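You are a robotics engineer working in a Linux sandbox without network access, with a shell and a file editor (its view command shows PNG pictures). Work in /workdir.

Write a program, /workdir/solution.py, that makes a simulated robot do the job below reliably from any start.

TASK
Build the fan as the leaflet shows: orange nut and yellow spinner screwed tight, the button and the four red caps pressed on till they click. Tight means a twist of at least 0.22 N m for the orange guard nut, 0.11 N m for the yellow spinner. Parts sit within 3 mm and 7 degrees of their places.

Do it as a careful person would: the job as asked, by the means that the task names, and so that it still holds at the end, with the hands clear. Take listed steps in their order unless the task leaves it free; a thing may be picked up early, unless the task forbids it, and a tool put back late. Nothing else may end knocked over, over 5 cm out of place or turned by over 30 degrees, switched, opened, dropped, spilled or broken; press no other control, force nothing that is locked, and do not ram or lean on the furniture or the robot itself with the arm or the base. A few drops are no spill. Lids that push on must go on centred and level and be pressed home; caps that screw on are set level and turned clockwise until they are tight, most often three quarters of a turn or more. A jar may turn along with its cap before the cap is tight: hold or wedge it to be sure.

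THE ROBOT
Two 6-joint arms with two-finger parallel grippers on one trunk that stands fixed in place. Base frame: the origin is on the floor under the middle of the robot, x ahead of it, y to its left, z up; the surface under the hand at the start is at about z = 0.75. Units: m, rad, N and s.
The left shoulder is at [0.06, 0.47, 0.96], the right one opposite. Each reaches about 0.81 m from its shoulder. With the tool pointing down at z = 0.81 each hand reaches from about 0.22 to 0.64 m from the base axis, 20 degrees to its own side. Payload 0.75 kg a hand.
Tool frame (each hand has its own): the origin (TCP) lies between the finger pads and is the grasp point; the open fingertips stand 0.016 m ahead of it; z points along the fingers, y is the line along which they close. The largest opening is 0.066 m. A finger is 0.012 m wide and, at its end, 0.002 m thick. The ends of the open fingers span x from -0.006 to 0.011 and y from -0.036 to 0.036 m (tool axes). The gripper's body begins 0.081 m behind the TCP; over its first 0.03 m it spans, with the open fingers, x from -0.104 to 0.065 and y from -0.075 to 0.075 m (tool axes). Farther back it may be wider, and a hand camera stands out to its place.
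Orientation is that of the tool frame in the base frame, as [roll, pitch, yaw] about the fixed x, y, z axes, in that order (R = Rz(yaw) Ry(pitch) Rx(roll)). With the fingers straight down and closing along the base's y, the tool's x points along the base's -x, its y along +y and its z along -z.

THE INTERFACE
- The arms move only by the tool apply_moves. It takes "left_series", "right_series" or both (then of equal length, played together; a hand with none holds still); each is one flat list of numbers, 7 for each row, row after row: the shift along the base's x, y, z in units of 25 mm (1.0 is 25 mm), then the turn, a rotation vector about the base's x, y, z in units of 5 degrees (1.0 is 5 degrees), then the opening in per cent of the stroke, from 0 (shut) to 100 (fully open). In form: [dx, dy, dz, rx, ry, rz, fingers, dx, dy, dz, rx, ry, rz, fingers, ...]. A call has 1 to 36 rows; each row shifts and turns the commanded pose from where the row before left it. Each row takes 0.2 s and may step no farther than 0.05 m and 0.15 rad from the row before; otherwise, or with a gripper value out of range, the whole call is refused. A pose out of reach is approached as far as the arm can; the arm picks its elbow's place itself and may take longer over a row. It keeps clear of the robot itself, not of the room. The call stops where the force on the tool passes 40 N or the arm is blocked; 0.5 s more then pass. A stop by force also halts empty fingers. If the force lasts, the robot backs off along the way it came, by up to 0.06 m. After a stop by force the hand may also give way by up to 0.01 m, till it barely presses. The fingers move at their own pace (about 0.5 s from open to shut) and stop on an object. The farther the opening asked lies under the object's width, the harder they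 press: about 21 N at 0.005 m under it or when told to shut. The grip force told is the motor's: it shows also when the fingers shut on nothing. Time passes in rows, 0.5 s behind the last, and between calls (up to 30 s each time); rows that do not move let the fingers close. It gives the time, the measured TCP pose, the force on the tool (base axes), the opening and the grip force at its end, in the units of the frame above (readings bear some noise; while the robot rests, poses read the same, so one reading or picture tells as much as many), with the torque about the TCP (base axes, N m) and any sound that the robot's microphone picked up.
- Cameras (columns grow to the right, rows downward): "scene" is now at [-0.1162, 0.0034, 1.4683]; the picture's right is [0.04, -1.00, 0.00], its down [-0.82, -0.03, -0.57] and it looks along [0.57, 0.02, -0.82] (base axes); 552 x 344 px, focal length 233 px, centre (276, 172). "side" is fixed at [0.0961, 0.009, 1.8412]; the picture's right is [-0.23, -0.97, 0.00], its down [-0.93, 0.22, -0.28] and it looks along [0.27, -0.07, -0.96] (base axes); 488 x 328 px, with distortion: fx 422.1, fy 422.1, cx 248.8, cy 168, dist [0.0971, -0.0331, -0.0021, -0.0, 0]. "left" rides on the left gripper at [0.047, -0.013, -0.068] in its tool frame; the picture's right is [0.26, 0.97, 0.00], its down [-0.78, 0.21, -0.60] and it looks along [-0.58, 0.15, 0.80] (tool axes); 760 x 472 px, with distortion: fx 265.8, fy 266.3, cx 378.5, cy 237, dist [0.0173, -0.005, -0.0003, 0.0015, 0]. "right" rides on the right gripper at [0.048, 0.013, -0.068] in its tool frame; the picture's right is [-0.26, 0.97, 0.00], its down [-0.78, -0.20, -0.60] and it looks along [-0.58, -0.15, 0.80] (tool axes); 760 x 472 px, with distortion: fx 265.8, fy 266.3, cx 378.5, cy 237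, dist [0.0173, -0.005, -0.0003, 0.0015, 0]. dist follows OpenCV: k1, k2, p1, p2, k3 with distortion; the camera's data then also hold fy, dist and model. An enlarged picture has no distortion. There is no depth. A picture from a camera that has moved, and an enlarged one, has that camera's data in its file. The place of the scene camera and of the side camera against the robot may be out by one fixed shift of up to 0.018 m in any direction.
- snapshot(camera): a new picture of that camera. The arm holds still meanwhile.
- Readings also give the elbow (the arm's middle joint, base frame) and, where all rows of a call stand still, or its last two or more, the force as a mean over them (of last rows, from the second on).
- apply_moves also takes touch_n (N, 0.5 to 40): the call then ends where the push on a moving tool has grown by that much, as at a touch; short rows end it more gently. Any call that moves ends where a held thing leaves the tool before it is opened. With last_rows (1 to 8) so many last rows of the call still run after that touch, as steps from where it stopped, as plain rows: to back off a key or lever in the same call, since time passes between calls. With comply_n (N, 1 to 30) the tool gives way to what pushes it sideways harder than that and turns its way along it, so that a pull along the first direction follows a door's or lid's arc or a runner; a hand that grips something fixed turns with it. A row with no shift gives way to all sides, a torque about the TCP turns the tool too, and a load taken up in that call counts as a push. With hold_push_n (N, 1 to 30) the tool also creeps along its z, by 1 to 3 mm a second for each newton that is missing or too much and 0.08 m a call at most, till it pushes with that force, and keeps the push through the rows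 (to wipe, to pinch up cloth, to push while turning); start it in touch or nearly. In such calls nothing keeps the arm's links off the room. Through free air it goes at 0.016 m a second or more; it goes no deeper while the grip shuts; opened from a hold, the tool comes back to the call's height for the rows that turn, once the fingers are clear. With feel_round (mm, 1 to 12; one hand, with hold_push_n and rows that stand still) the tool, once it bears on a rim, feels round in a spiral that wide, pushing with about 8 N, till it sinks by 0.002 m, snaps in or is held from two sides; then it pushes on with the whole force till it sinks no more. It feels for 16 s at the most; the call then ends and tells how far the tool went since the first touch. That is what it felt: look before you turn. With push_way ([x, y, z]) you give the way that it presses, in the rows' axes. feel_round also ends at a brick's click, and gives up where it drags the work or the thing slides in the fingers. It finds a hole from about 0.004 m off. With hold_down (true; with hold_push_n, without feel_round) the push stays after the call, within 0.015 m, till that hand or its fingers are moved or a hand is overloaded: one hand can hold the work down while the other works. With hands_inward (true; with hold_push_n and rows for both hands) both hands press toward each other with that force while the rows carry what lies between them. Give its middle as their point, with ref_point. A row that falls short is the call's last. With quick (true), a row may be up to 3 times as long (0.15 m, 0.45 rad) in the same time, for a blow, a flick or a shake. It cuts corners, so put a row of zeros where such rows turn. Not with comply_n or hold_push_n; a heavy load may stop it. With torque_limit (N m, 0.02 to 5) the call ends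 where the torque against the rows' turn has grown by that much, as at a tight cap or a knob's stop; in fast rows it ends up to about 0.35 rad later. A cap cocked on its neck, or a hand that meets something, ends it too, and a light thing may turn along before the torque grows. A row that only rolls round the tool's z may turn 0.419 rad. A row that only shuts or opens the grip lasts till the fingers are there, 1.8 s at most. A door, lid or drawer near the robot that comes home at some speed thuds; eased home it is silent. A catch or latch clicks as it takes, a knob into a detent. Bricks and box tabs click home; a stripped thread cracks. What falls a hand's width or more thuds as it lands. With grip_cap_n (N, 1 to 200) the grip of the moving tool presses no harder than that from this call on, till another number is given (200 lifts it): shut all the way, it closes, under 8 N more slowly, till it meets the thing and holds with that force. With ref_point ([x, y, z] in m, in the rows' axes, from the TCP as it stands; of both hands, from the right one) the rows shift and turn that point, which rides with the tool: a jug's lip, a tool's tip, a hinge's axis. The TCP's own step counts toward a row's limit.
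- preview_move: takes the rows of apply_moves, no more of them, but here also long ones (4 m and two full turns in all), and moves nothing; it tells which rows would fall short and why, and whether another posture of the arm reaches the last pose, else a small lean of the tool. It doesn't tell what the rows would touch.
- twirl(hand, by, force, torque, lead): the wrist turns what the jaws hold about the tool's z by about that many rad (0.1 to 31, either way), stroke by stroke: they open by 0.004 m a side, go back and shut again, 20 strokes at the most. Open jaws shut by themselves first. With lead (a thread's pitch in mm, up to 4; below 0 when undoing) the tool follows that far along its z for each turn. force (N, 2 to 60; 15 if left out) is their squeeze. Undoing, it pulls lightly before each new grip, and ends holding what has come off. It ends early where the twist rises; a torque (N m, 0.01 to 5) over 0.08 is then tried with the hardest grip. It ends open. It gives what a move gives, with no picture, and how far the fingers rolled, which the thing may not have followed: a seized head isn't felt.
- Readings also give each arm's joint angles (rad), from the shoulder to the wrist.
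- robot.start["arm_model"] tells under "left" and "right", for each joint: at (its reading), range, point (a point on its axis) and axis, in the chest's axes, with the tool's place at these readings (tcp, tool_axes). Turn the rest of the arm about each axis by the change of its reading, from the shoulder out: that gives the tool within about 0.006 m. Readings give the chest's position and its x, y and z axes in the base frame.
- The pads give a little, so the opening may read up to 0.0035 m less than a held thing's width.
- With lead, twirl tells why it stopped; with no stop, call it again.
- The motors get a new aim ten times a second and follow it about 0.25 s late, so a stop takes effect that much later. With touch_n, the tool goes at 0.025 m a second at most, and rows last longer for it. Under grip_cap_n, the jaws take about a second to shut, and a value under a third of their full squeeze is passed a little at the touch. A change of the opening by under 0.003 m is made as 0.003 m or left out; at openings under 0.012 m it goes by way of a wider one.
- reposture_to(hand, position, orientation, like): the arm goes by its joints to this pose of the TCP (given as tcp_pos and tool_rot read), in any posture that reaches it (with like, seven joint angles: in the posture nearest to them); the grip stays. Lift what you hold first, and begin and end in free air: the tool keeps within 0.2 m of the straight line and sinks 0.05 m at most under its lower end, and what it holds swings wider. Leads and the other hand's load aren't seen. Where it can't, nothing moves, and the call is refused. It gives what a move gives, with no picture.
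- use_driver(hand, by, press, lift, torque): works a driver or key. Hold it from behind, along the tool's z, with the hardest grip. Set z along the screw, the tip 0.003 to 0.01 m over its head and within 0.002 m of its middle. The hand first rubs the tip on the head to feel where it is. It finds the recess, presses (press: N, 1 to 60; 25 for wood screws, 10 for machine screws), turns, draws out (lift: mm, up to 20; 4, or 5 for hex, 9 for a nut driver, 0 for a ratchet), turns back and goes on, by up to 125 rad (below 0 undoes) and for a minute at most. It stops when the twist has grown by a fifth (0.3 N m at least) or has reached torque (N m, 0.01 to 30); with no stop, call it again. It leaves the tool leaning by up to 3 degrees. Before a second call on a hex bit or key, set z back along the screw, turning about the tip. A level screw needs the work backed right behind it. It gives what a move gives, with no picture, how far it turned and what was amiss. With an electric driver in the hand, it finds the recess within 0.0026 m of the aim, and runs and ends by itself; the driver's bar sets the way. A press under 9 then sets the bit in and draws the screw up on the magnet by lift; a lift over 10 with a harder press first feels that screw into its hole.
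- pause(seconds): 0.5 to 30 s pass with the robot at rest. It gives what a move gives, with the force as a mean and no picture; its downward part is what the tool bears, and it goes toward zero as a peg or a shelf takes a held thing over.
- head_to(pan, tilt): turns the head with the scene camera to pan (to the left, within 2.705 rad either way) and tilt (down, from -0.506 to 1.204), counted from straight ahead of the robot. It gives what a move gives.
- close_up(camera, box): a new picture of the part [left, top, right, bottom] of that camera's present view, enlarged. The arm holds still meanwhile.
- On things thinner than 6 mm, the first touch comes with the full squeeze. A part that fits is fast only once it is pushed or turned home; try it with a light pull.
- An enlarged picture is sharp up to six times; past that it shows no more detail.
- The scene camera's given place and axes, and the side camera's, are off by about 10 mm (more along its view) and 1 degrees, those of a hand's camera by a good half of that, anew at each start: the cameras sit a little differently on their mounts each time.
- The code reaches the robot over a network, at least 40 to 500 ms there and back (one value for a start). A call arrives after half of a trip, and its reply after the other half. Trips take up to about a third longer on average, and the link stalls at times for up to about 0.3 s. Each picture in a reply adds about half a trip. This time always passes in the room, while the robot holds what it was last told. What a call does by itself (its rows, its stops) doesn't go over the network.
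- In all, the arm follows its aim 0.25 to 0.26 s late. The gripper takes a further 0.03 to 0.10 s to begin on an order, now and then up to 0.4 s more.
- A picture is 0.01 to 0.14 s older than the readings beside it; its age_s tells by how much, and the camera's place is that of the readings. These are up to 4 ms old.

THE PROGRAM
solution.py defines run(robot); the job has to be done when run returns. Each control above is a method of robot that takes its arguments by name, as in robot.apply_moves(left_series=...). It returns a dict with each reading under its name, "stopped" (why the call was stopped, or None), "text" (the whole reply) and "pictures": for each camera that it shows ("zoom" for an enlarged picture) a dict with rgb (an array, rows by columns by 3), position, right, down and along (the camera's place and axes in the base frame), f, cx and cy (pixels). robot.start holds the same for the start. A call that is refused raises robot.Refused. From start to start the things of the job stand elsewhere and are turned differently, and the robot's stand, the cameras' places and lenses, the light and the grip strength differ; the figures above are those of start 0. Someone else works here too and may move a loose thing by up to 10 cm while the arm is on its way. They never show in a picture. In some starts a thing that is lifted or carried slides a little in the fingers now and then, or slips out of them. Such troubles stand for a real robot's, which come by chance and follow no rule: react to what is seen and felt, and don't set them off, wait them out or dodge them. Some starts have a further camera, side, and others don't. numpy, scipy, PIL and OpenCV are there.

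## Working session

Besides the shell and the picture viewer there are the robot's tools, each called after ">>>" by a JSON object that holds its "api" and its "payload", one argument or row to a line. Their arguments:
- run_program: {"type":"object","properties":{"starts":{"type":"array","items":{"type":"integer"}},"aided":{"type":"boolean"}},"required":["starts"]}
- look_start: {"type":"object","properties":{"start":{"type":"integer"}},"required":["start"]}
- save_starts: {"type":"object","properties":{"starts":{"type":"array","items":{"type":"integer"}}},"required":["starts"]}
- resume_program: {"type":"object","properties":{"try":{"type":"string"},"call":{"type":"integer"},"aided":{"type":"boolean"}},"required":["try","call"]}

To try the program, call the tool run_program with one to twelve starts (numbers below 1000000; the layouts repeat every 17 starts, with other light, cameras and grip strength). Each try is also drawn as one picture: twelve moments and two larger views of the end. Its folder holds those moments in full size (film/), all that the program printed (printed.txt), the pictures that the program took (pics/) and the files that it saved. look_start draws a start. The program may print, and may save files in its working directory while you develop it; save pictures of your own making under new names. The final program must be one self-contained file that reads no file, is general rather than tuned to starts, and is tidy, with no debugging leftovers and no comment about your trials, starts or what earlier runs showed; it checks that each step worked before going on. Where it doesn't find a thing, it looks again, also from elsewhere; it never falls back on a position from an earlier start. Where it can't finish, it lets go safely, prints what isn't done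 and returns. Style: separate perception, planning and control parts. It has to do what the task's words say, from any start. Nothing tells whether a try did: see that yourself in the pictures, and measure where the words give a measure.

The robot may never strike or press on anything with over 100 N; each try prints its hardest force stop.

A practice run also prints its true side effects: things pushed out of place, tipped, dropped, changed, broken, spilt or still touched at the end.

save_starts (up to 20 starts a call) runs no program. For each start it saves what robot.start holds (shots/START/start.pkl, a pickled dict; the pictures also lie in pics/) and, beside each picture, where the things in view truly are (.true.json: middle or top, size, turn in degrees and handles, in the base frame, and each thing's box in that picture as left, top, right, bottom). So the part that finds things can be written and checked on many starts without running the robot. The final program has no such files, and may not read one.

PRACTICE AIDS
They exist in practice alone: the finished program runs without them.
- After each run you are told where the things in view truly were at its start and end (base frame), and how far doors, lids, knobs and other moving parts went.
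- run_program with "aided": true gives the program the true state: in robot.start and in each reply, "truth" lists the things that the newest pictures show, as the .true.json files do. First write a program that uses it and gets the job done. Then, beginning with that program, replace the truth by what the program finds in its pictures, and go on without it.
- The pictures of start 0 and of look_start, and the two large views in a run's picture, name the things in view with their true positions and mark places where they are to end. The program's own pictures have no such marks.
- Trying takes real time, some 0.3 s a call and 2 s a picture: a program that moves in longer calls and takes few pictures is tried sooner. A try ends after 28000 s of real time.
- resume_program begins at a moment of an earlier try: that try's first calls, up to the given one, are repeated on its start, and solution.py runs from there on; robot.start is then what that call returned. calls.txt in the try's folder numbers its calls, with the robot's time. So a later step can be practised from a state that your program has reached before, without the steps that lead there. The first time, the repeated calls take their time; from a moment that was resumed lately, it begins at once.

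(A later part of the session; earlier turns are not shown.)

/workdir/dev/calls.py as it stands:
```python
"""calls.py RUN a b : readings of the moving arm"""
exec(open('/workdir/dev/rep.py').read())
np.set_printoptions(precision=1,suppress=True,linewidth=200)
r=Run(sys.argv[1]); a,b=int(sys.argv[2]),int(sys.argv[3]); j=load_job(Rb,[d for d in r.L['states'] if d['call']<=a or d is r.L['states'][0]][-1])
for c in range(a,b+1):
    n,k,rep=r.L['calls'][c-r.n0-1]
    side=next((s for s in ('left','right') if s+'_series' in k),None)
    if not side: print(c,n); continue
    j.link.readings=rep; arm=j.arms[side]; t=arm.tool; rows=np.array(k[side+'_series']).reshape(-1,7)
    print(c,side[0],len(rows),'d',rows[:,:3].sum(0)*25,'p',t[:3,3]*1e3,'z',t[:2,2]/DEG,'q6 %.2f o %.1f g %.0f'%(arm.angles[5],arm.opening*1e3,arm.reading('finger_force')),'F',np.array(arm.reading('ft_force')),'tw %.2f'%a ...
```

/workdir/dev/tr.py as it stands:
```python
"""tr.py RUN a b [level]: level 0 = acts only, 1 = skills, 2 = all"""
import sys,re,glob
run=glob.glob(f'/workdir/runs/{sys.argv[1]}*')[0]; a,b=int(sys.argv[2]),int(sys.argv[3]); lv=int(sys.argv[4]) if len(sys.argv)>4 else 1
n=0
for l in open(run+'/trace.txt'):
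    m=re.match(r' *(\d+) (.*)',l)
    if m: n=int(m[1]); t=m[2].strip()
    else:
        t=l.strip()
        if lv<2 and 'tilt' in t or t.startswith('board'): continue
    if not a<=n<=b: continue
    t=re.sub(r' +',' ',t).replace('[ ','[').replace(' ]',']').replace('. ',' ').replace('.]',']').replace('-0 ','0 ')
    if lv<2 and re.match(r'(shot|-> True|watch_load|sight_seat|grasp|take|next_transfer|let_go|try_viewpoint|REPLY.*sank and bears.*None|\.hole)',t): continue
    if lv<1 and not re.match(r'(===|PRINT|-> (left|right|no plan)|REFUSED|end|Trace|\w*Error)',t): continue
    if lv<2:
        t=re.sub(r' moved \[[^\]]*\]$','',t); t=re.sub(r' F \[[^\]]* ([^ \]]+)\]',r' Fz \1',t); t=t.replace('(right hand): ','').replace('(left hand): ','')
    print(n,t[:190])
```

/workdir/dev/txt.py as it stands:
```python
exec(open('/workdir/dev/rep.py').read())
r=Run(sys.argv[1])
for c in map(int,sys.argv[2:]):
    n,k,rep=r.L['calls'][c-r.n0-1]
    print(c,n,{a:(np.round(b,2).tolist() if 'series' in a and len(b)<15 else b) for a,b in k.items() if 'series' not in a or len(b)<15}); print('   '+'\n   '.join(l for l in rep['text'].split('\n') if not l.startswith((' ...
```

```bash
cd /workdir; python dev/tr.py 059_start0 785 816 1 | cut -c1-190 | grep -v "^... ->$"; python dev/calls.py 059_start0 803 815 | cut -c1-150; python dev/txt.py 059_start0 811 813 | grep -v "left_" | cut -c1-300; python dev/tr.py 059_start0 220 240 1 | cut -c1-190 | grep -v "^... ->$"
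```

```text
785 push 10 0.4 {'feel_round': 4.0} moved [-11.1 -6.4 -8 -0.2 0.2 -1.2] Fz 3.8 ['[-0.0111, -0.0064, -0.0078]']
788  0.46/91 cap [303.8 -154.6 901] tilt 2.0 yaw -118.7 err [1.8 3.1 2] tilt 71
788  0.50/103 cap [303 -154.2 901.5] tilt 4.0 yaw -115.6 err [1.4 3.3 2.5] tilt 71
788 -> held [2.4 2.6 16.7] [34.1 -3.9 -45.9] o 14.7
788  0.72/69 group [363.1 -60 853.2] tilt 0.8 yaw -162.4
788 -> False
791 insert cap [0 0 0]
796 creep left -0.0 miss [0.9 -0.4 0] turn [-0.1 0.3 0.1] Fz 3.1
798  0.46/122 cap [317.6 -147.6 921.3] tilt 0.1 yaw -117.0 err [1.6 3.4 2.3] tilt 73
798  0.46/130 cap [315.7 -145.9 921.8] tilt 10.2 yaw -104.3 err [0.9 4.1 2.6] tilt 73
798 -> held [2.2 2.6 16.8] [34.4 -4.3 -45.6] o 14.7
798  0.54/33 group [364.9 -60.3 851] tilt 0.3 yaw -164.9
805 creep left 3.5 miss [1.1 -0.5 -3.5] turn [-0.6 -0.4 -1] Fz 15
806 push 10 0.4 {'feel_round': 4.0} moved [-5.5 5.1 1.1 -1.4 0.9 -0.9] Fz 16.1 ['[-0.0056, 0.0051, 0.0013]']
809  0.46/122 cap [308.9 -141 913.7] tilt 1.2 yaw -119.4 err [1.1 3.1 2.6] tilt 75
809  0.44/126 cap [307.4 -139.7 914] tilt 8.5 yaw -115.1 err [0.6 3.6 2.9] tilt 75
809 -> held [2.3 2.7 16.6] [34.6 -4.3 -45.5] o 14.7
809  0.79/30 group [363.3 -59.9 851.5] tilt 0.2 yaw -163.8
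809 -> False
811 PRINT Setback: the right arm stopped: out of reach.
811 recover
813 PRINT Setback: the right arm stopped: out of reach.
813 recover
815 PRINT Setback: the right arm stopped: out of reach.
815 recover
803 r 1 d [ 0.4 -0.1 -2.2] p [ 322.3 -136.6  923.7] z [-15.3 -31.1] q6 -0.06 o 14.7 g 21 F [ 2.   2.7 11.3] tw 0.26   
804 r 1 d [ 0.5 -0.2 -2.2] p [ 322.1 -136.4  923.6] z [-15.5 -30.8] q6 -0.06 o 14.7 g 21 F [ 5.2  6.6 14.7] tw 0.32   
805 r 1 d [ 0.6 -0.3 -2.1] p [ 322.  -136.4  923.6] z [-15.6 -30.7] q6 -0.05 o 14.7 g 21 F [-0.8 -1.6 15. ] tw 0.32   
806 r 2 d [0. 0. 0.] p [ 316.5 -131.2  924.7] z [-16.8 -31.6] q6 -0.03 o 14.7 g 21 F [ 2.3  0.1 16.1] tw 0.35 {'hold_push_n': 10, 'feel_round': 4.0}  
807 reposture_to
808 snapshot
809 close_up
810 r 2 d [ 0.4 -0.  22.8] p [ 316.3 -131.2  940.6] z [-16.7 -31.3] q6 -0.03 o 14.7 g 21 F [ 0.3  0.3 -4.5] tw -0.05   
811 r 3 d [-0.8 -1.1 29.2] p [ 316.2 -131.7  960.3] z [-16.6 -31.4] q6 -0.04 o 14.7 g 21 F [ 0.   0.1 -5.3] tw -0.11   
812 reposture_to
813 r 3 d [-0.1 -0.5 22.7] p [ 316.3 -131.8  962.7] z [-16.5 -31.1] q6 -0.04 o 14.7 g 21 F [ 3.7  6.7 -3.2] tw -0.01   
814 reposture_to
815 r 3 d [-0.1 -0.5 22.3] p [ 316.  -132.   964.2] z [-16.4 -31.2] q6 -0.04 o 14.7 g 21 F [ 0.6  0.9 -4.3] tw 0.03   
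811 apply_moves {}
   time_s: 1307.7
   right_tcp_pos: [0.3177, -0.1393, 0.9641]
   right_tool_rot: [-3.002, -0.698, -2.215]
   right_ft_force: [0.0, 0.1, -5.3]
   right_torque: [0.16, -0.11, -0.11]
   right_opening: 0.0147
   right_finger_force: 20.8
   right_joint angles: [0.963, 0.747, 0.0, 0.904, -0.141, 2.189, -0.054]
   right_elbow: [0.201, -0.2669, 1.14]
   right hand out of reach, approached as far as the arm can: row 3 (row 3: joint 5 at its end (1 is at the shoulder); short by 0.011 m and 0.0 rad)
   right joints allow a turn about the tool's z of: [2.967, -2.967]
813 apply_moves {}
   time_s: 1309.9
   right_tcp_pos: [0.3178, -0.1394, 0.9665]
   right_tool_rot: [-3.002, -0.693, -2.215]
   right_ft_force: [3.7, 6.7, -3.2]
   right_torque: [0.15, -0.08, -0.01]
   right_opening: 0.0147
   right_finger_force: 21.2
   right_joint angles: [0.963, 0.742, 0.0, 0.904, -0.141, 2.189, -0.054]
   right_elbow: [0.2008, -0.268, 1.141]
   right hand out of reach, approached as far as the arm can: row 2 (row 2: joint 5 at its end (1 is at the shoulder); short by 0.008 m and 0.0 rad)
   right joints allow a turn about the tool's z of: [2.967, -2.967]
221 creep left 0.8 miss [0.2 0.7 -0.6] turn [-0.1 0 0.1] Fz -0.6
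222 shut 26.6
230 REPLY 2 the held thing left the tool; None
230 PRINT Setback: the right arm stopped: stopped in row 2 the held thing left the tool; the commanded pose is now the measured one.
230 recover
234 === act 8 cpu 286 wall 1364
234 survey
239  0.80/803 rear guard [496.4 317.1 757.3] tilt 0.2 yaw 1.1 err [-3.7 7 -0.3] tilt 0 yaw -90.0
239  0.94/655 propeller [368.7 169.6 757] tilt 0.2 yaw -0.9 err [-1.3 4.5 0] tilt 0
239  0.56/347 front guard [478.8 -373.1 757.7] tilt 0.3 yaw 74.1 err [7.7 5.8 0.6] tilt 0 yaw -17.0
239  0.88/163 nut [575.5 -182.8 756.8] tilt 0.8 yaw 0.0 err [5.5 7.3 -0.2] tilt 0
239  1.00/69 cap [395.3 -229.4 757.2] tilt 0.9 yaw 0.0 err [5.2 4.4 0.2] tilt 0
239  1.00/41 cap [319.9 -286.7 757.3] tilt 0.6 yaw -0.0 err [5.9 3.2 0.3] tilt 0
239  0.93/40 cap [318.5 -367.8 757.1] tilt 0.5 yaw -0.0 err [7.4 3.2 0.1] tilt 0
239  0.93/89 spinner [471 -219.6 756.8] tilt 0.1 yaw -60.9 err [5.9 5.4 -0.7] tilt 0
239  1.00/40 cap [370.1 -283.5 758.2] tilt 0.1 yaw -149.0 err [5.1 4.4 1.2] tilt 0
239  0.90/415 foot [500.3 -26.4 757.1] tilt 0.2 yaw -155.4 err [3.9 5.3 0.2] tilt 0
239 -> None
239 -> right foot [500.3 -26.4 757.1] tilt 0.2 yaw -155.4 err [3.9 5.3 0.2] tilt 0 tilt 22 cost 0.7 to [359.6 -72.1 757]
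239 drag right foot [500.3 -26.4 757.1] tilt 0.2 yaw -155.4 err [3.9 5.3 0.2] tilt 0 tilt 22 cost 0.7 to [359.6 -72.1 757]
```

```bash
cd /workdir; wc -l src/*.py; ls; ls runs 2>/dev/null | tail -20
```

```text
   141 src/a_geometry.py
    73 src/b_mesh.py
   127 src/c_shapes.py
   111 src/d_kin.py
   118 src/d_world.py
   236 src/e_vision.py
   122 src/f_search.py
   252 src/f_track.py
    70 src/f_unseated.py
   131 src/g_calibration.py
   129 src/h_room.py
   297 src/i_holds.py
   164 src/j_station.py
   214 src/k_arm.py
   175 src/l_crew.py
   321 src/m_skills.py
   132 src/n_job.py
  2813 total
dev
pics
runs
shots
solution.py
src
start0
tmp
058_start0
058_start1
058_start3
058_start4
058_start5
058_start6
058_start7
058_start8
059_start0
059_start1
059_start10
059_start11
059_start2
059_start3
059_start4
059_start5
059_start6
059_start7
059_start8
059_start9
```

```bash
cd /workdir; cat src/n_job.py
```

```text
# ======================================================================================
# Control: the job
# ======================================================================================

MOST_ACTIONS = 70
MOST_SETBACKS = 16


class Job(Hands):
    """Works through the leaflet, and picks up again after setbacks."""

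    def __init__(self, robot):
        super().__init__(robot)
        self.station = None         # where the fan is to be built
        self.surveyed = False

    @property
    def undone(self):
        return [self.pending] * bool(self.pending) + (self.world.steps_left if self.world else STEPS)

    def next_transfer(self):
        world, kind = self.world, self.world.steps_left[0].kind
        if not any(part.kind is kind for part in world.loose):
            raise Setback(f"the {kind.name} is nowhere to be seen")
        if self.station is not None:
            if stands_at(world, self.station):
                self.station = world.foot.place
            plan = plan_next(self.chains, world, self.station)
            if plan.part:
                return plan
        self.station = plan_station(self.chains, world)
        plan = plan_next(self.chains, world, self.station)
        if not plan.part:
            raise Setback(f"no way is found to fit the {kind.name}")
        return plan

    def secure(self, step):
        """Looks at a part on its seat, and screws or presses it home if it is not there yet."""
        height = self.height_on_seat(step)
        if height is None:
            self.pending = None
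            raise Setback(f"the {step.kind.name} is not on its seat")
        if self.fastened > (height > 2.5 * MM):
            self.pending = None
        elif step.twist:
            self.screw_on(step)
        else:
            self.push_on(step)

    def act(self):
        """Does the next thing that is due."""
        if self.load:
            return self.put_back()
        if not self.surveyed:
            self.survey()
            self.surveyed = True
        if self.pending:
            return self.secure(self.pending)
        for part in self.world.loose:
            if part.kind in SMALL and tilt_of(part.place) > 6 * DEG and not part.inspected:
                return self.inspect(part)
        plan = self.next_transfer()
        if plan.part in self.world.fan:
            self.drag(plan)
        elif self.take(plan):
            if plan.step:
                self.bring_home(plan.step)
            else:
                self.set_down(plan.spot, plan.hold)

    def put_back(self):
        """Leaves the part in the hand on the board, or on whatever is under it if there is no way to the board."""
        load = self.load
        self.surveyed = False
        plan = plan_unloading(load.arm.chain, self.world, load.plan)
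        try:
            if plan.part:
                self.set_down(plan.spot, plan.hold)
        finally:
            if self.load:
                load.arm.push(2, MOST_ROWS * ROW_TIME)
                self.let_go(load.arm, FULL_OPENING)

    def recover(self):
        """Frees the hands from whatever they were at."""
        self.surveyed = False
        if self.load and not self.load.arm.holds(self.load.kind):
            self.load = None
        obstacles = Obstacles(self.world)
        for arm in self.arms.values():
            if self.load and arm is self.load.arm:
                arm.ease()
                self.lift_clear()
            elif obstacles.room(arm.chain, arm.tool, arm.opening) < 10 * MM:
                self.let_go(arm, min(FULL_OPENING, arm.opening + 8 * MM))

    def work(self):
        setbacks, troubled = 0, False
        for _ in range(MOST_ACTIONS):
            if not self.undone or setbacks > MOST_SETBACKS:
                break
            try:
                if troubled:
                    troubled = False
                    self.recover()
                self.act()
            except Setback as setback:
                print(f"Setback: {setback}.")
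                setbacks, troubled = setbacks + 1, True

    def finish(self):
        """Leaves nothing in the hands and takes them clear of the work."""
        self.recover()
        if self.load:
            self.put_back()
        for arm in self.arms.values():
            self.park(arm)


def run(robot):
    job = Job(robot)
    try:
        job.begin()
        job.work()
        job.finish()
    except Setback as setback:
        print(f"Stopped: {setback}.")
    if job.undone:
        print("Not done: " + ", ".join(step.kind.name for step in job.undone) + ".")
    else:
        print("The fan is built.")
```

```bash
cd /workdir; cat src/m_skills.py
```

```text
# ======================================================================================
# Control: handling the parts
# ======================================================================================

SEATING_TURNS = np.array([0, 1, -1, 0, 2, -2]) * DEG     # how the front guard is turned from try to try
WOUND_BACK, STROKE = -2.75, 5.2     # the wrist's angle before a stroke of screwing, and the stroke
FREE_STROKES, MOST_STROKES = 7, 12   # a thread runs free for a little over six turns


@dataclass
class Load:
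    """A part in a hand."""
    arm: Arm
    part: Part
    held: np.ndarray        # its pose in the tool frame
    plan: Transfer

    @property
    def kind(self):
        return self.part.kind

    @property
    def place(self):
        return self.arm.tool @ self.held

    @property
    def cloud(self):
        return apply(self.held, self.kind.cloud[::3])


class Hands(Crew):
    """The single actions of the job. Each one checks its result and raises a Setback if that is amiss."""
    load = None
    pending = None      # the step whose part is on its seat but has not yet been seen to be home
    strokes = 0         # how many strokes of screwing it has had
    fastened = 0        # 1 once that part has been pressed or screwed on, more if it needs nothing else for sure

    def find_fan(self, shot, load=(), world=None):
        if not locate_fan(shot, world or self.world, load):
            raise Setback("the fan is not where it was")

    def find_again(self, arm, part):
        """Measures a part from close by. Tells whether it lies as it was thought to."""
        world, before = self.world, part.place
        shot = self.look(arm, around(part.kind, part.place, 20 * MM))
        if part in world.fan:
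            self.find_fan(shot)
        else:
            part.place = refind(shot, world, part)
            if part.place is None:
                world.forget(part)
                raise Setback(f"the {part.kind.name} is not where it was")
        part.inspected &= is_near(part.kind, part.place, before, 30 * DEG)
        return is_near(part.kind, part.place, before, 8 * DEG)

    def inspect(self, part):
        """Looks closely at a small part that does not stand upright, to see how it rests and which end is which."""
        for _ in range(2):
            axis = part.place[:3, 2] if abs(part.place[2, 2]) < 0.5 else None
            if self.find_again(self.bring_eye_to(part, axis), part) or tilt_of(part.place) < 1:
                break
        part.inspected = True

    def grasp(self, plan):
        """Shuts a hand on a part. If the part turns out to lie otherwise, it only notes that and gives False."""
        arm, part = self.arms[plan.side], plan.part
        self.travel(arm, backed(part.place @ plan.hold, LOOK_BACK), GRIPS[part.kind].wide)
        if not self.find_again(arm, part):
            return False
        goal = part.place @ plan.hold
        if arm.approach(goal, way=goal[:3, 2]) > 3 * MM:
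            raise Setback(f"the fingers did not get round the {part.kind.name}")
        arm.shut()
        if not arm.holds(part.kind):
            raise Setback(f"the fingers shut to {arm.opening / MM:.0f} mm on the {part.kind.name}")
        return True

    def take(self, plan):
        """Lifts a part and measures how it lies in the hand."""
        if not self.grasp(plan):
            return False
        arm, part = self.arms[plan.side], plan.part
        held = inverse(arm.tool) @ part.place
        held = shifted(held, [0, inverse(plan.hold)[1, 3] - held[1, 3], 0])
        self.world.forget(part)
        self.load = Load(arm, part, held, plan)
        self.lift_clear()
        self.watch_load()
        return True

    def lift_clear(self):
        """Raises the part in the hand straight up, off the board or out of whatever it stands in."""
        load, arm, cloud = self.load, self.load.arm, self.world.cloud()
        around_it = cloud[np.linalg.norm(cloud[:, :2] - load.place[:2, 3], axis=1) < load.kind.radius + 3 * MM]
        height = max(45 * MM, around_it[:, 2].max(initial=0) + 12 * MM - load.place[2, 3])
        top = arm.chain.drawn_in(lifted(arm.tool, min(height, 90 * MM)))
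        arm.move(lifted(arm.tool, 15 * MM), 0.3)
        arm.move(top)

    def watch_load(self, *subjects):
        """Checks that the part is still in the hand and measures how it lies there."""
        load = self.load
        if not load.arm.holds(load.kind):
            raise Setback(f"the {load.kind.name} has slipped out of the fingers")
        shot = self.look(load.arm, np.vstack([around(load.kind, load.place, 8 * MM), *subjects]))
        held = held_pose(shot, load.kind, load.held, self.world.parts)
        if held is None:
            raise Setback(f"the {load.kind.name} does not show in the hand")
        load.held, load.part.place = held, shot.tool @ held
        return shot

    def carry(self, place):
        load = self.load
        self.travel(load.arm, load.arm.chain.drawn_in(place @ inverse(load.held)), load=load.cloud)

    def let_go(self, arm, opening):
        """Opens the fingers and draws them off the part."""
        arm.ease()
        arm.open_to(opening)
        self.load = None
        arm.move(backed(arm.tool, 20 * MM), 0.3)
        arm.move(arm.chain.drawn_in(backed(arm.tool, LOOK_BACK - 20 * MM)))

    def set_down(self, spot, hold):
        """Leaves the part in the hand at a spot on the board."""
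        load = self.load
        arm, part = load.arm, load.part
        self.travel(arm, arm.chain.drawn_in(lifted(spot @ hold, 35 * MM)), load=load.cloud)
        self.watch_load()
        goal = plan_lowering(arm.chain, self.world, load.kind, spot, hold, load.held)
        arm.approach(lifted(goal, 4 * MM), load.held[:3, 3])
        arm.push(2)
        part.place = settled(part.kind, load.place)
        self.let_go(arm, max(GRIPS[part.kind].wide, plan_release(self.world, part, arm.tool)))
        self.world.loose.append(part)
        self.find_again(arm, part)

    def drag(self, plan):
        """Draws the fan along the board, taking some of its weight so that its feet slide."""
        before = plan.part.place
        if not self.grasp(plan):
            return
        arm = self.arms[plan.side]
        start = arm.tool
        goal = plan.spot @ inverse(before) @ start
        try:
            for _ in range(7):
                if arm.miss(start)[2] > -4 * MM:
                    arm.nudge(np.r_[7 * MM * UP, 0, 0, 0])
            for tool in waypoints(start, goal, int(length(arm.miss(goal)) / (15 * MM)) + 3)[1:] + [goal]:
                step = difference(lifted(tool, 4 * MM), arm.tool)
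                arm.nudge(step * min(1, 25 * MM / length(step[:3])))
                if not arm.holds(plan.part.kind):
                    raise Setback("the fan has slipped out of the fingers")
        finally:
            motion = difference(arm.tool, start) * [1, 1, 0, 0, 0, 1]
            self.world.move_fan(nudged(plan.part.place, motion) @ inverse(plan.part.place))
        self.let_go(arm, GRIPS[plan.part.kind].wide)
        self.find_fan(self.look(arm))

    def sight_seat(self, step):
        """Measures the part in the hand, in pictures that also show its seat."""
        return self.watch_load(around(CAP, lifted(self.world.seat(step), max(0.0, step.entry - CAP.height))))

    def choose_turn(self, step):
        turn = plan_seating(self.load.arm.chain, self.world, step, self.load.held)
        if turn is None:
            raise Setback(f"the {step.kind.name} cannot be brought to its seat as it lies in the hand")
        return turn

    def hand_at_seat(self, step, turn):
        return self.world.seat(step) @ turn @ inverse(self.load.held)

    def look_at_seat(self, step, turn):
        """Measures the part in the hand and its seat in the same pictures. Gives the hand's pose for the part's home."""
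        shot = self.sight_seat(step)
        if step.kind is not FRONT:      # from close by it hides the rear guard
            track_fan(shot, self.world, 4 * MM, [self.load.part])
        return self.hand_at_seat(step, turn)

    def insert(self, step, turn):
        """Lowers the part in the hand onto its seat. Tells whether it has gone on."""
        arm, point, clicks = self.load.arm, self.load.held[:3, 3], self.link.clicks
        arm.approach(lifted(self.hand_at_seat(step, turn), step.entry + HOVER), point)
        goal, point = self.look_at_seat(step, turn), self.load.held[:3, 3]
        if angle_between(goal[:3, 2], arm.tool[:3, 2]) > 2.5 * DEG:
            arm.move(lifted(goal, step.entry + HOVER + 5 * MM), 0.3)
        arm.creep(lifted(goal, step.entry + 2 * MM), point)
        if step.kind is REAR:
            if arm.creep(lifted(goal, -1.5 * MM), point, press=7 * MM) < 6 * MM:
                arm.shuffle(self.world.foot.place)
        elif step.kind is PROPELLER:
            arm.push(step.push, 3.0)
            if -arm.miss(goal, point)[2] > step.entry / 2:
                arm.feel_in(step.push)
        else:
            arm.feel_in(step.push)
        if self.link.clicks > clicks:
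            return True
        arm.ease()
        if step.kind in SMALL:
            goal, point = self.look_at_seat(step, turn), self.load.held[:3, 3]
        miss = arm.miss(goal, point)
        return -miss[2] < (step.entry + step.rest) / 2 and length(miss[:2]) < (3 * MM if step.kind in SMALL else 8 * MM)

    def press(self, arm, step, clicks):
        """Pushes down ever harder until there are more clicks than this."""
        for extra in (2, 6):
            if self.link.clicks == clicks:
                arm.push(step.push + extra, 2.4)

    def bring_home(self, step):
        """Puts the part in the hand on its seat, clicks it on if it clicks, and lets go."""
        load, world = self.load, self.world
        arm, clicks = load.arm, self.link.clicks
        self.carry(lifted(world.seat(step) @ self.choose_turn(step), step.over + HOVER + 22 * MM))
        if not locate_fan(self.sight_seat(step), world, [load.part]) and step.kind is not FRONT:
            raise Setback("the fan is not where it was")
        turn = self.choose_turn(step)
        for twist in turns_about_z(SEATING_TURNS * (step.kind is FRONT)):
            self.carry(lifted(world.seat(step) @ turn, step.over + HOVER + 22 * MM))
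            if self.insert(step, turn @ twist):
                break
            self.lift_clear()
        else:
            raise Setback(f"the {step.kind.name} does not go onto its seat")
        if step.clicks:
            self.press(arm, step, clicks)
        load.part.place = load.place if step.kind is PROPELLER else load.place @ inverse(turn)
        opening = plan_release(world, load.part, arm.tool)
        world.fit(load.part, step)
        self.pending, self.strokes = step, 0
        self.fastened = 2 * (not step.rest or step.clicks and self.link.clicks > clicks)
        self.let_go(arm, opening)

    def error_on_seat(self, arm, step):
        """Measures a fitted part. Gives its pose in the frame of its home, or None if it does not show there."""
        part, below = self.world.fitted[step], self.world.up_to(step)
        shot, before = self.look(arm, around(step.kind, part.place, 15 * MM)), below.foot.place
        if not locate_fan(shot, below, [part]):
            return None
        seat = below.seat(step)
        over = inverse(seat) @ below.foot.place @ inverse(before) @ part.place
        place = seated_pose(shot, below, step, seat @ pose(over[2, 3] * UP, rot_z(heading(over[:3, 0]))))
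        part.place = seat @ over if place is None else place
        return None if place is None else inverse(seat) @ place

    def height_on_seat(self, step):
        """How high over its home a fitted part sits; None if it is off its seat, and then it counts as loose again."""
        part = self.world.fitted[step]
        for eye in (self.eye_on, self.bring_eye_to):
            error = self.error_on_seat(eye(part), step)
            if error is not None and (is_seated(step, error) or self.fastened and step.rest):
                if step.kind is REAR:
                    self.world.centre_under_guard()
                return error[2, 3]
        self.world.loose += [part] * (error is not None)
        del self.world.fitted[step]
        return None

    def centre_over(self, arm, step):
        """Brings the open fingers down around a part on the shaft, with the wrist wound back."""
        goal = screwing_pose(arm.chain, step, self.world.foot.place, WOUND_BACK)
        self.travel(arm, lifted(goal, SCREW_LOOK), GRIPS[step.kind].wide)
        self.find_fan(self.look(arm, around(step.kind, self.world.fitted[step].place, 15 * MM)))
        goal = screwing_pose(arm.chain, step, self.world.foot.place, WOUND_BACK)
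        if arm.approach(goal) > 3 * MM:
            raise Setback(f"the fingers did not get round the {step.kind.name}")
        arm.ease()
        return goal

    def tighten(self, arm, step, idle):
        """One stroke in small steps, given the twist that the wrist shows when idle. Tells whether the part is tight."""
        while arm.angles[5] < WOUND_BACK + STROKE:
            arm.roll(0.03 if arm.twist > idle + 0.08 else 0.15)
            if arm.twist > idle + step.twist:
                return True
        return False

    def screw_on(self, step):
        """Runs a part down its thread in quick strokes, and then tightens it."""
        arm = min(self.arms.values(), key=lambda arm: screwing_cost(arm.chain, step, self.world.foot.place))
        goal, idles = self.centre_over(arm, step), []
        for _ in range(MOST_STROKES):
            arm.roll(0.15)
            idles.append(arm.twist)
            arm.shut()
            if not arm.holds(step.kind):
                raise Setback(f"the fingers shut to {arm.opening / MM:.0f} mm on the {step.kind.name}")
            self.strokes += 1
            if self.strokes <= FREE_STROKES:
                if not arm.spin(STROKE, step.twist / 2):
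                    self.strokes = FREE_STROKES
                    arm.ease()
            elif self.tighten(arm, step, np.median(idles)):
                self.fastened += 1
                return self.let_go(arm, GRIPS[step.kind].wide)
            arm.open_to(GRIPS[step.kind].wide)
            arm.roll(WOUND_BACK - arm.angles[5])
            miss = arm.miss(goal)
            if length(miss[:2]) > 2 * MM or abs(miss[2]) > 2.5 * MM:
                goal = self.centre_over(arm, step)
        raise Setback(f"the {step.kind.name} does not come tight")

    def push_on(self, step):
        """Presses a part on with the shut fingertips."""
        part, clicks = self.world.fitted[step], self.link.clicks
        plan = plan_push(self.chains, self.world, step)
        if not plan.part:
            raise Setback(f"the top of the {step.kind.name} cannot be reached")
        arm = self.arms[plan.side]
        self.travel(arm, arm.chain.drawn_in(lifted(self.world.seat(step) @ plan.hold, 30 * MM)), GRIPS[step.kind].wide)
        self.find_fan(self.look(arm, around(step.kind, part.place)))
        goal = self.world.seat(step) @ plan.hold
        arm.shut()
        arm.approach(lifted(goal, step.rest + 2 * MM))
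        self.press(arm, step, clicks)
        self.fastened += 1 + (self.link.clicks > clicks)
        arm.move(arm.chain.drawn_in(lifted(arm.tool, 30 * MM)))
        arm.open_to(GRIPS[step.kind].wide)
```

```bash
cd /workdir; cat src/k_arm.py src/l_crew.py
```

```text
# ======================================================================================
# Control: the arms
# ======================================================================================

READING_NOISE = np.repeat([0.07 * MM, 1.2e-3], 3)
JOINT_NOISE = 0.5e-3
ROW_UNITS = np.repeat([25 * MM, 5 * DEG], 3)
ROW_TIME, MOST_ROWS = 0.2, 36


class Setback(Exception):
    """Something did not go as planned; the caller may look again and retry."""


class Link:
    """Passes calls to the robot, keeps its newest readings and counts the clicks that it hears."""

    def __init__(self, robot):
        self.robot, self.readings, self.clicks = robot, robot.start, 0

    def call(self, name, **arguments):
        try:
            reply = getattr(self.robot, name)(**arguments)
        except self.robot.Refused as refusal:
            raise Setback(f"{name} was refused: {refusal}") from None
        if "left_tcp_pos" in reply:
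            self.readings = reply
        self.clicks += any(sound in str(reply.get("heard")) for sound in ("snap", "click"))
        return reply


class Arm:
    """Moves one hand. Poses given to it and by it are true ones: the readings with their errors taken out."""

    def __init__(self, link, side):
        self.link, self.side = link, side
        self.chain = Chain(link.readings, side)
        self.lens = Lens(inverse(self.read_tool()) @ View(link.readings["pictures"][side]).told, self.chain)
        self.fingers = self.opening
        self.lose_aim()

    def reading(self, name):
        return self.link.readings[f"{self.side}_{name}"]

    def read_tool(self):
        return pose(self.reading("tcp_pos"), Rotation.from_euler("xyz", self.reading("tool_rot")).as_matrix())

    def read_angles(self):
        """The joint readings, made finer by the tool's readings."""
        coarse = self.chain.signs * np.array(self.reading("joint angles"))[Chain.MOVING]
        slope = self.chain.jacobian(coarse) / READING_NOISE[:, None]
        miss = difference(self.read_tool(), self.chain.forward(coarse)) / READING_NOISE
        return coarse + np.linalg.solve(slope.T @ slope + np.eye(6) / JOINT_NOISE ** 2, slope.T @ miss)

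    @property
    def angles(self):
        return self.read_angles() + self.chain.errors

    @property
    def tool(self):
        return self.chain.forward(self.angles)

    @property
    def opening(self):
        return self.reading("opening")

    @property
    def twist(self):
        """The torque against a clockwise turn of the hand, with the wrist's friction in it."""
        return -float(self.read_tool()[:3, 2] @ self.reading("torque"))

    def lose_aim(self):
        """Falls back on an estimate of the aimed pose, which the robot has set by itself."""
        self.lead = np.zeros(6)         # how far each joint's aim is ahead to overcome friction
        self.sag = self.chain.sag(self.angles)
        self.aim, self.aim_known = self.chain.forward(self.read_angles() + self.sag), False

    def learn_aim(self):
        """Sets the aimed pose outright, so that it is known exactly."""
        if not self.aim_known:
            self.link.call("reposture_to", hand=self.side, position=self.aim[:3, 3].tolist(),
                           orientation=Rotation.from_matrix(self.aim[:3, :3]).as_euler("xyz").tolist(),
                           like=list(self.reading("joint angles")))
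            self.aim_known = True

    def play(self, steps, **options):
        percent = float(np.clip(100 * self.fingers / FULL_OPENING, 0, 100))
        series = [float(x) for step in steps for x in (*(step / ROW_UNITS), percent)]
        return self.link.call("apply_moves", **{self.side + "_series": series}, **options)

    def send(self, steps, **options):
        """Plays steps of the aimed pose, one to a row."""
        reply = self.play(steps, **options)
        for step in steps:
            self.aim = nudged(self.aim, step)
        stopped = reply["stopped"] or ("out of reach" if "out of reach" in reply["text"] and np.any(steps) else None)
        if stopped:
            self.chain.failed.append(self.chain.forward(self.chain.solve(self.aim) + self.chain.errors - self.sag))
            self.lose_aim()
            raise Setback(f"the {self.side} arm stopped: {stopped}")

    def push(self, force, seconds=1.6, **options):
        """Goes straight down until the hand bears on something with a force."""
        self.play([np.zeros(6)] * round(seconds / ROW_TIME), hold_push_n=force, push_way=(-UP).tolist(), **options)
        self.lose_aim()

    def feel_in(self, force, radius=4 * MM):
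        """Goes down onto a rim, feels round for the way in and then pushes on with a force."""
        self.push(force, 2 * ROW_TIME, feel_round=radius / MM)

    def shift_aim(self, step):
        count = int(np.ceil(max(length(step[:3]) / 0.01, length(step[3:]) / 0.05, 1e-3)))
        self.send([step / count] * count)

    def take_up(self, change, angles):
        slack = self.chain.slack(angles)
        self.lead = np.clip(self.lead + change, -slack, slack)

    def follow(self, path):
        """Runs through joint angles, one set to a row, leading each joint by its friction."""
        for first in range(0, len(path), MOST_ROWS):
            previous, aims = self.angles, [self.chain.solve(self.aim)]
            self.sag = aims[0] - self.read_angles() - self.lead
            for angles in path[first:first + MOST_ROWS]:
                self.take_up(4 * (angles - previous), angles)
                self.sag = self.sag + self.chain.sag(angles) - self.chain.sag(previous)
                aims.append(angles - self.chain.errors + self.sag + self.lead)
                previous = angles
            poses = [self.chain.forward(aim) for aim in aims]
            self.send([difference(b, a) for a, b in zip(poses, poses[1:])])

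    def move(self, target, speed=0.5):
        self.follow(line(self.chain, self.angles, target, speed))

    def roll_steps(self, angle):
        count = int(np.ceil(abs(angle) / 0.4))
        return [np.r_[0, 0, 0, self.aim[:3, 2] * angle / count]] * count

    def roll(self, angle):
        """Turns the last joint alone."""
        self.send(self.roll_steps(angle))

    def spin(self, angle, torque):
        """Rolls until the twist has grown by a torque. Tells whether the whole angle was made."""
        if self.play(self.roll_steps(angle), torque_limit=torque)["stopped"]:
            self.lose_aim()
            return False
        self.aim = self.aim @ pose(rotation=rot_z(angle))
        return True

    def nudge(self, step):
        """Shifts the aimed pose by a small step, whatever the hand has reached."""
        before = self.angles
        asked = self.chain.solve(nudged(self.tool, step)) - before
        self.shift_aim(step)
        self.take_up(asked - (self.angles - before), before)

    def miss(self, target, point=np.zeros(3)):
        """How far a point that rides with the tool is from where a target pose would have it."""
        return apply(target, point) - apply(self.tool, point)

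    def creep(self, target, point=np.zeros(3), way=-UP, press=10 * MM):
        """Steps along a way to a pose, keeping a point that rides with the tool on its line.

        It ends early where the hand bears on something and has fallen behind its aim by press. Gives the distance
        that is left. Turns are kept small, since they move the point unless all joints follow.
        """
        behind, trims = 0.0, 0
        while True:
            tool, miss = self.tool, self.miss(target, point)
            here, left = apply(tool, point), miss @ way
            aside, there = miss - left * way, left < 0.8 * MM
            if there and (length(aside) < 1.2 * MM or trims == 3):
                return left
            if behind > press * (1 if way @ self.reading("ft_force") < -6 else 2):
                return left
            forward = 0.0 if there else np.clip(0.6 * left, 1.2 * MM, 4 * MM)
            turn = difference(target, tool)[3:]
            turn = np.clip(turn / 2, -0.35 * DEG, 0.35 * DEG) * (np.abs(turn) > np.array([0.7, 0.7, 0.15]) * DEG)
            turn[:2] *= left > 4 * MM
            self.nudge(np.r_[forward * way + 0.6 * aside - np.cross(turn, here - tool[:3, 3]), turn])
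            behind, trims = max(0.0, behind + forward - (apply(self.tool, point) - here) @ way), trims + there

    def approach(self, target, point=np.zeros(3), way=-UP):
        """Comes to a pose along a way, the last part of it in small steps. Gives the distance that is left."""
        for distance in (36 * MM, 12 * MM):
            if self.miss(target, point) @ way > distance + 6 * MM:
                self.move(shifted(target, -distance * way))
        return self.creep(target, point, way)

    def shuffle(self, axes, reach=6 * MM):
        """Works the aim to and fro along two level axes, so that a part that rests on an edge drops into place."""
        beats = [1, 1, -1, -1, -1, -1, 1, 1]
        self.send([np.r_[axes[:3, k] * beat * reach / 2, 0, 0, 0] for k in (0, 1, 0) for beat in beats])

    def ease(self):
        """Takes the push and the lead off the joints, so that the hand rests where it is."""
        if self.aim_known:
            self.lead = np.zeros(6)
            self.shift_aim(difference(self.chain.forward(self.read_angles() + self.sag), self.aim))
        else:
            self.lose_aim()
            self.learn_aim()

    def open_to(self, opening):
        self.fingers = opening
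        self.send([np.zeros(6)] * 2)

    def shut(self):
        self.open_to(0.0)

    def holds(self, kind):
        return -5 * MM < self.opening - GRIPS[kind].width < 3 * MM and self.opening > 1 * MM

# ======================================================================================
# Control: looking about
# ======================================================================================

HEAD_TILT = 0.96
PARKED = {"left": pose([0.28, 0.5, 1.04], facing(0)), "right": pose([0.28, -0.5, 1.04], facing(0))}
# Views of a landmark: the hand's heading against the arm's, its lean, how far short it stops, and its height.
FOOT_VIEWS = [(0, 0, 0.12, 0.99), (1.3, 0, 0.12, 0.99), (-1.3, 0, 0.12, 0.99), (0, 0.5, 0.14, 0.98)]
GUARD_VIEWS = [(0, 0.4, 0.18, 0.92), (1.3, 0, 0.1, 0.92), (2.5, 0, 0.1, 0.92), (-1.3, 0, 0.1, 0.92),
               (-2.5, 0, 0.1, 0.92)]
SWEEP_VIEWS = [(0, 0.25, 0.14, 1.0), (1.2, 0.1, 0.1, 1.0), (-1.2, 0.1, 0.1, 1.0)]


def viewpoint(chain, point, turn, tilt, short, height):
    yaw = heading(point - chain.shoulder) + turn
    return chain.drawn_in(pose(np.r_[(point - short * level(yaw))[:2], height], facing(yaw, tilt)), 15 * MM)


def around(kind, place, margin=12 * MM):
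    """Points that frame a part in a picture."""
    outline = circle(kind.radius + margin, 8)
    return apply(place, np.vstack([np.c_[outline, np.full(8, z)] for z in (-margin, kind.height + margin)]))


class Crew:
    """The arms and cameras, and what they have found out about the work place."""

    def __init__(self, robot):
        self.link = Link(robot)
        self.arms = {side: Arm(self.link, side) for side in PARKED}
        self.chains = {side: arm.chain for side, arm in self.arms.items()}
        self.scene = self.world = None

    def shoot(self, camera, lens, subjects=(), opening=None):
        """A wide view, and an enlarged one of each set of points."""
        shot = lens.shot([View(self.link.call("snapshot", camera=camera)["pictures"][camera], lens.gains)], opening)
        for points in subjects:
            box = shot.views[0].box_around(apply(inverse(shot.camera), points))
            if box[2] - box[0] < 0.8 * shot.views[0].size[0]:
                shot.views.append(View(self.link.call("close_up", camera=camera, box=box)["pictures"]["zoom"], lens.gains))
        return shot

    def look(self, arm, *subjects):
        return self.shoot(arm.side, arm.lens, subjects, arm.opening)

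    def overview(self, board):
        """The whole board as the head sees it, enlarged in three tiles."""
        tile = np.array(list(itertools.product((-0.2, 0.25), (-0.19, 0.19), (0, 0.06))))
        return self.shoot("scene", self.scene, [apply(board, tile + [0, y, 0]) for y in (0.33, -0.33, 0)])

    def travel(self, arm, target, opening=None, load=None):
        """Takes a hand through free air, while the other one keeps out of the way."""
        for other in self.arms.values():
            if other is not arm and target is not PARKED[arm.side]:
                self.park(other)
        path = plan_route(arm.chain, arm.angles, target, Obstacles(self.world), max(arm.opening, opening or 0), load,
                          1.0 if load is None else 0.7)
        if path is None:
            arm.chain.failed.append(target)
            raise Setback(f"the {arm.side} hand finds no free way")
        arm.fingers = arm.fingers if opening is None else opening
        arm.follow(path)
        arm.learn_aim()

    def park(self, arm):
        if length(arm.miss(PARKED[arm.side])) > 50 * MM:
            self.travel(arm, PARKED[arm.side])

    def try_viewpoint(self, arm, target):
        """Takes an open hand to a viewpoint, if that can be reached safely."""
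        if not np.isfinite(arm.chain.strain(target)):
            return False
        if Obstacles(self.world).room(arm.chain, target, FULL_OPENING) < 20 * MM:
            return False
        self.travel(arm, target, FULL_OPENING)
        return True

    def bring_eye_to(self, part, axis=None):
        """Takes a hand to where its camera has a part before it from close by, and gives that arm."""
        side, tool = plan_viewpoint(self.chains, self.world, part, axis)
        if side is None:
            raise Setback(f"no hand can be brought to have a close look at the {part.kind.name}")
        self.travel(self.arms[side], tool, FULL_OPENING)
        return self.arms[side]

    def eye_on(self, part):
        """An arm whose camera has a part before it from close by; one is taken there if need be."""
        for arm in self.arms.values():
            ahead = apply(inverse(arm.tool @ arm.lens.mount), middle_of(part.kind, part.place))
            if length(ahead) < 0.24 and angle_between(ahead, UP) < 50 * DEG:
                return arm
        return self.bring_eye_to(part)

    def begin(self):
        """Clears the head's view, finds the board and the large parts and learns the errors of cameras and joints."""
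        for arm in self.arms.values():
            arm.learn_aim()
            arm.fingers = FULL_OPENING
            arm.follow(arc(arm.chain, arm.angles, PARKED[arm.side], 1.0))
        for tilt in (HEAD_TILT, HEAD_TILT - 0.1, HEAD_TILT + 0.1):
            shot = self.first_look(tilt)
            if self.world:
                break
        else:
            raise Setback("the board or the fan's foot is nowhere to be seen")
        landmarks = self.world.parts
        sightings = [sight_landmark(self.scene, shot, part, self.world.without(part).loose, 6 * MM) for part in landmarks]
        for arm in self.arms.values():
            self.calibrate_arm(arm, sightings)
        self.world.loose = [part for part in self.world.loose if not self.world.is_astray(part)]

    def first_look(self, tilt):
        self.link.call("head_to", pan=0.0, tilt=tilt)
        wide = View(self.link.call("snapshot", camera="scene")["pictures"]["scene"])
        self.scene = Lens(wide.told)
        self.scene.gains = white_balance(self.scene.shot([wide]), WORK_PLACE, (0.08, 0.25))
        shot = self.shoot("scene", self.scene)
        board = find_board(shot)
        if board is not None:
            shot = self.overview(board)
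            feet = search(shot, FOOT, board[:3, 3], BOARD_HALF)
            if feet and feet[0][0] > LEAST_SCORE[FOOT]:
                self.world = World(board, Part(FOOT, feet[0][1]), [])
                find_missing(shot, self.world, (REAR, PROPELLER, FRONT), 0.3)
        return shot

    def calibrate_arm(self, arm, sightings):
        """Looks at the large parts from several postures, and at the fingers."""
        world, lens = self.world, arm.lens
        lenses = [self.scene] + [other.lens for other in self.arms.values()]
        guard = min(world.loose or [world.foot],
                    key=lambda part: length(part.place[:3, 3] - arm.chain.shoulder) + (part.kind is PROPELLER))
        views = [(world.foot, view) for view in FOOT_VIEWS] + [(guard, view) for view in GUARD_VIEWS]
        fingers = marks = 0
        for landmark, view in views:
            if not self.try_viewpoint(arm, viewpoint(arm.chain, landmark.place[:3, 3], *view)):
                continue
            if not marks:
                lens.gains = lens.gains * white_balance(self.look(arm), world.board[:3, 3], BOARD_HALF - 0.04, world.parts)
            shot = self.look(arm)
            found = [sight_fingers(lens, shot.views[0], arm.opening, fingers < 2)]
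            found += [sight_landmark(lens, shot, part, [other for other in world.parts if other is not part],
                                     80 * MM if marks < 2 else 10 * MM if marks < 4 else 5 * MM) for part in world.parts]
            fingers, marks = fingers + bool(found[0]), marks + any(found[1:])
            sightings += found
            calibrate(lenses, [sighting for sighting in sightings if sighting])
        arm.open_to(30 * MM)
        tips = self.look(arm, apply(arm.tool, level_grid(np.zeros(3), (0.03, 0.03), 0.03).reshape(-1, 3)))
        sightings.append(sight_fingers(lens, tips.views[-1], arm.opening, False))
        calibrate(lenses, [sighting for sighting in sightings if sighting])
        if marks < 3 or not fingers:
            raise Setback(f"the {arm.side} hand's camera does not show the parts and the fingers well enough")

    def survey(self):
        """Finds the board, the fan and the loose parts afresh, from the head and then from the hands."""
        world = self.world
        for arm in self.arms.values():
            self.park(arm)
        shot = self.overview(world.board)
        board = find_board(shot)
        world.board = world.board if board is None else board
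        world.loose = [part for part in world.loose if still_there(shot, world, part)]
        fan_found = track_fan(shot, world, 4 * MM) or track_fan(shot, world, 130 * MM)
        find_missing(shot, world, dict.fromkeys(missing_kinds(world)))
        for view, y in itertools.product(SWEEP_VIEWS, (-0.3, -0.1, 0.1, 0.3)):
            if fan_found and not missing_kinds(world):
                return
            arm = self.arms["left" if y > 0 else "right"]
            if self.try_viewpoint(arm, viewpoint(arm.chain, apply(world.board, [0, y, 0]), *view)):
                shot = self.look(arm)
                fan_found = fan_found or track_fan(shot, world, 130 * MM)
                find_missing(shot, world, dict.fromkeys(missing_kinds(world)))
        if not fan_found:
            raise Setback("the fan is nowhere to be seen")
```

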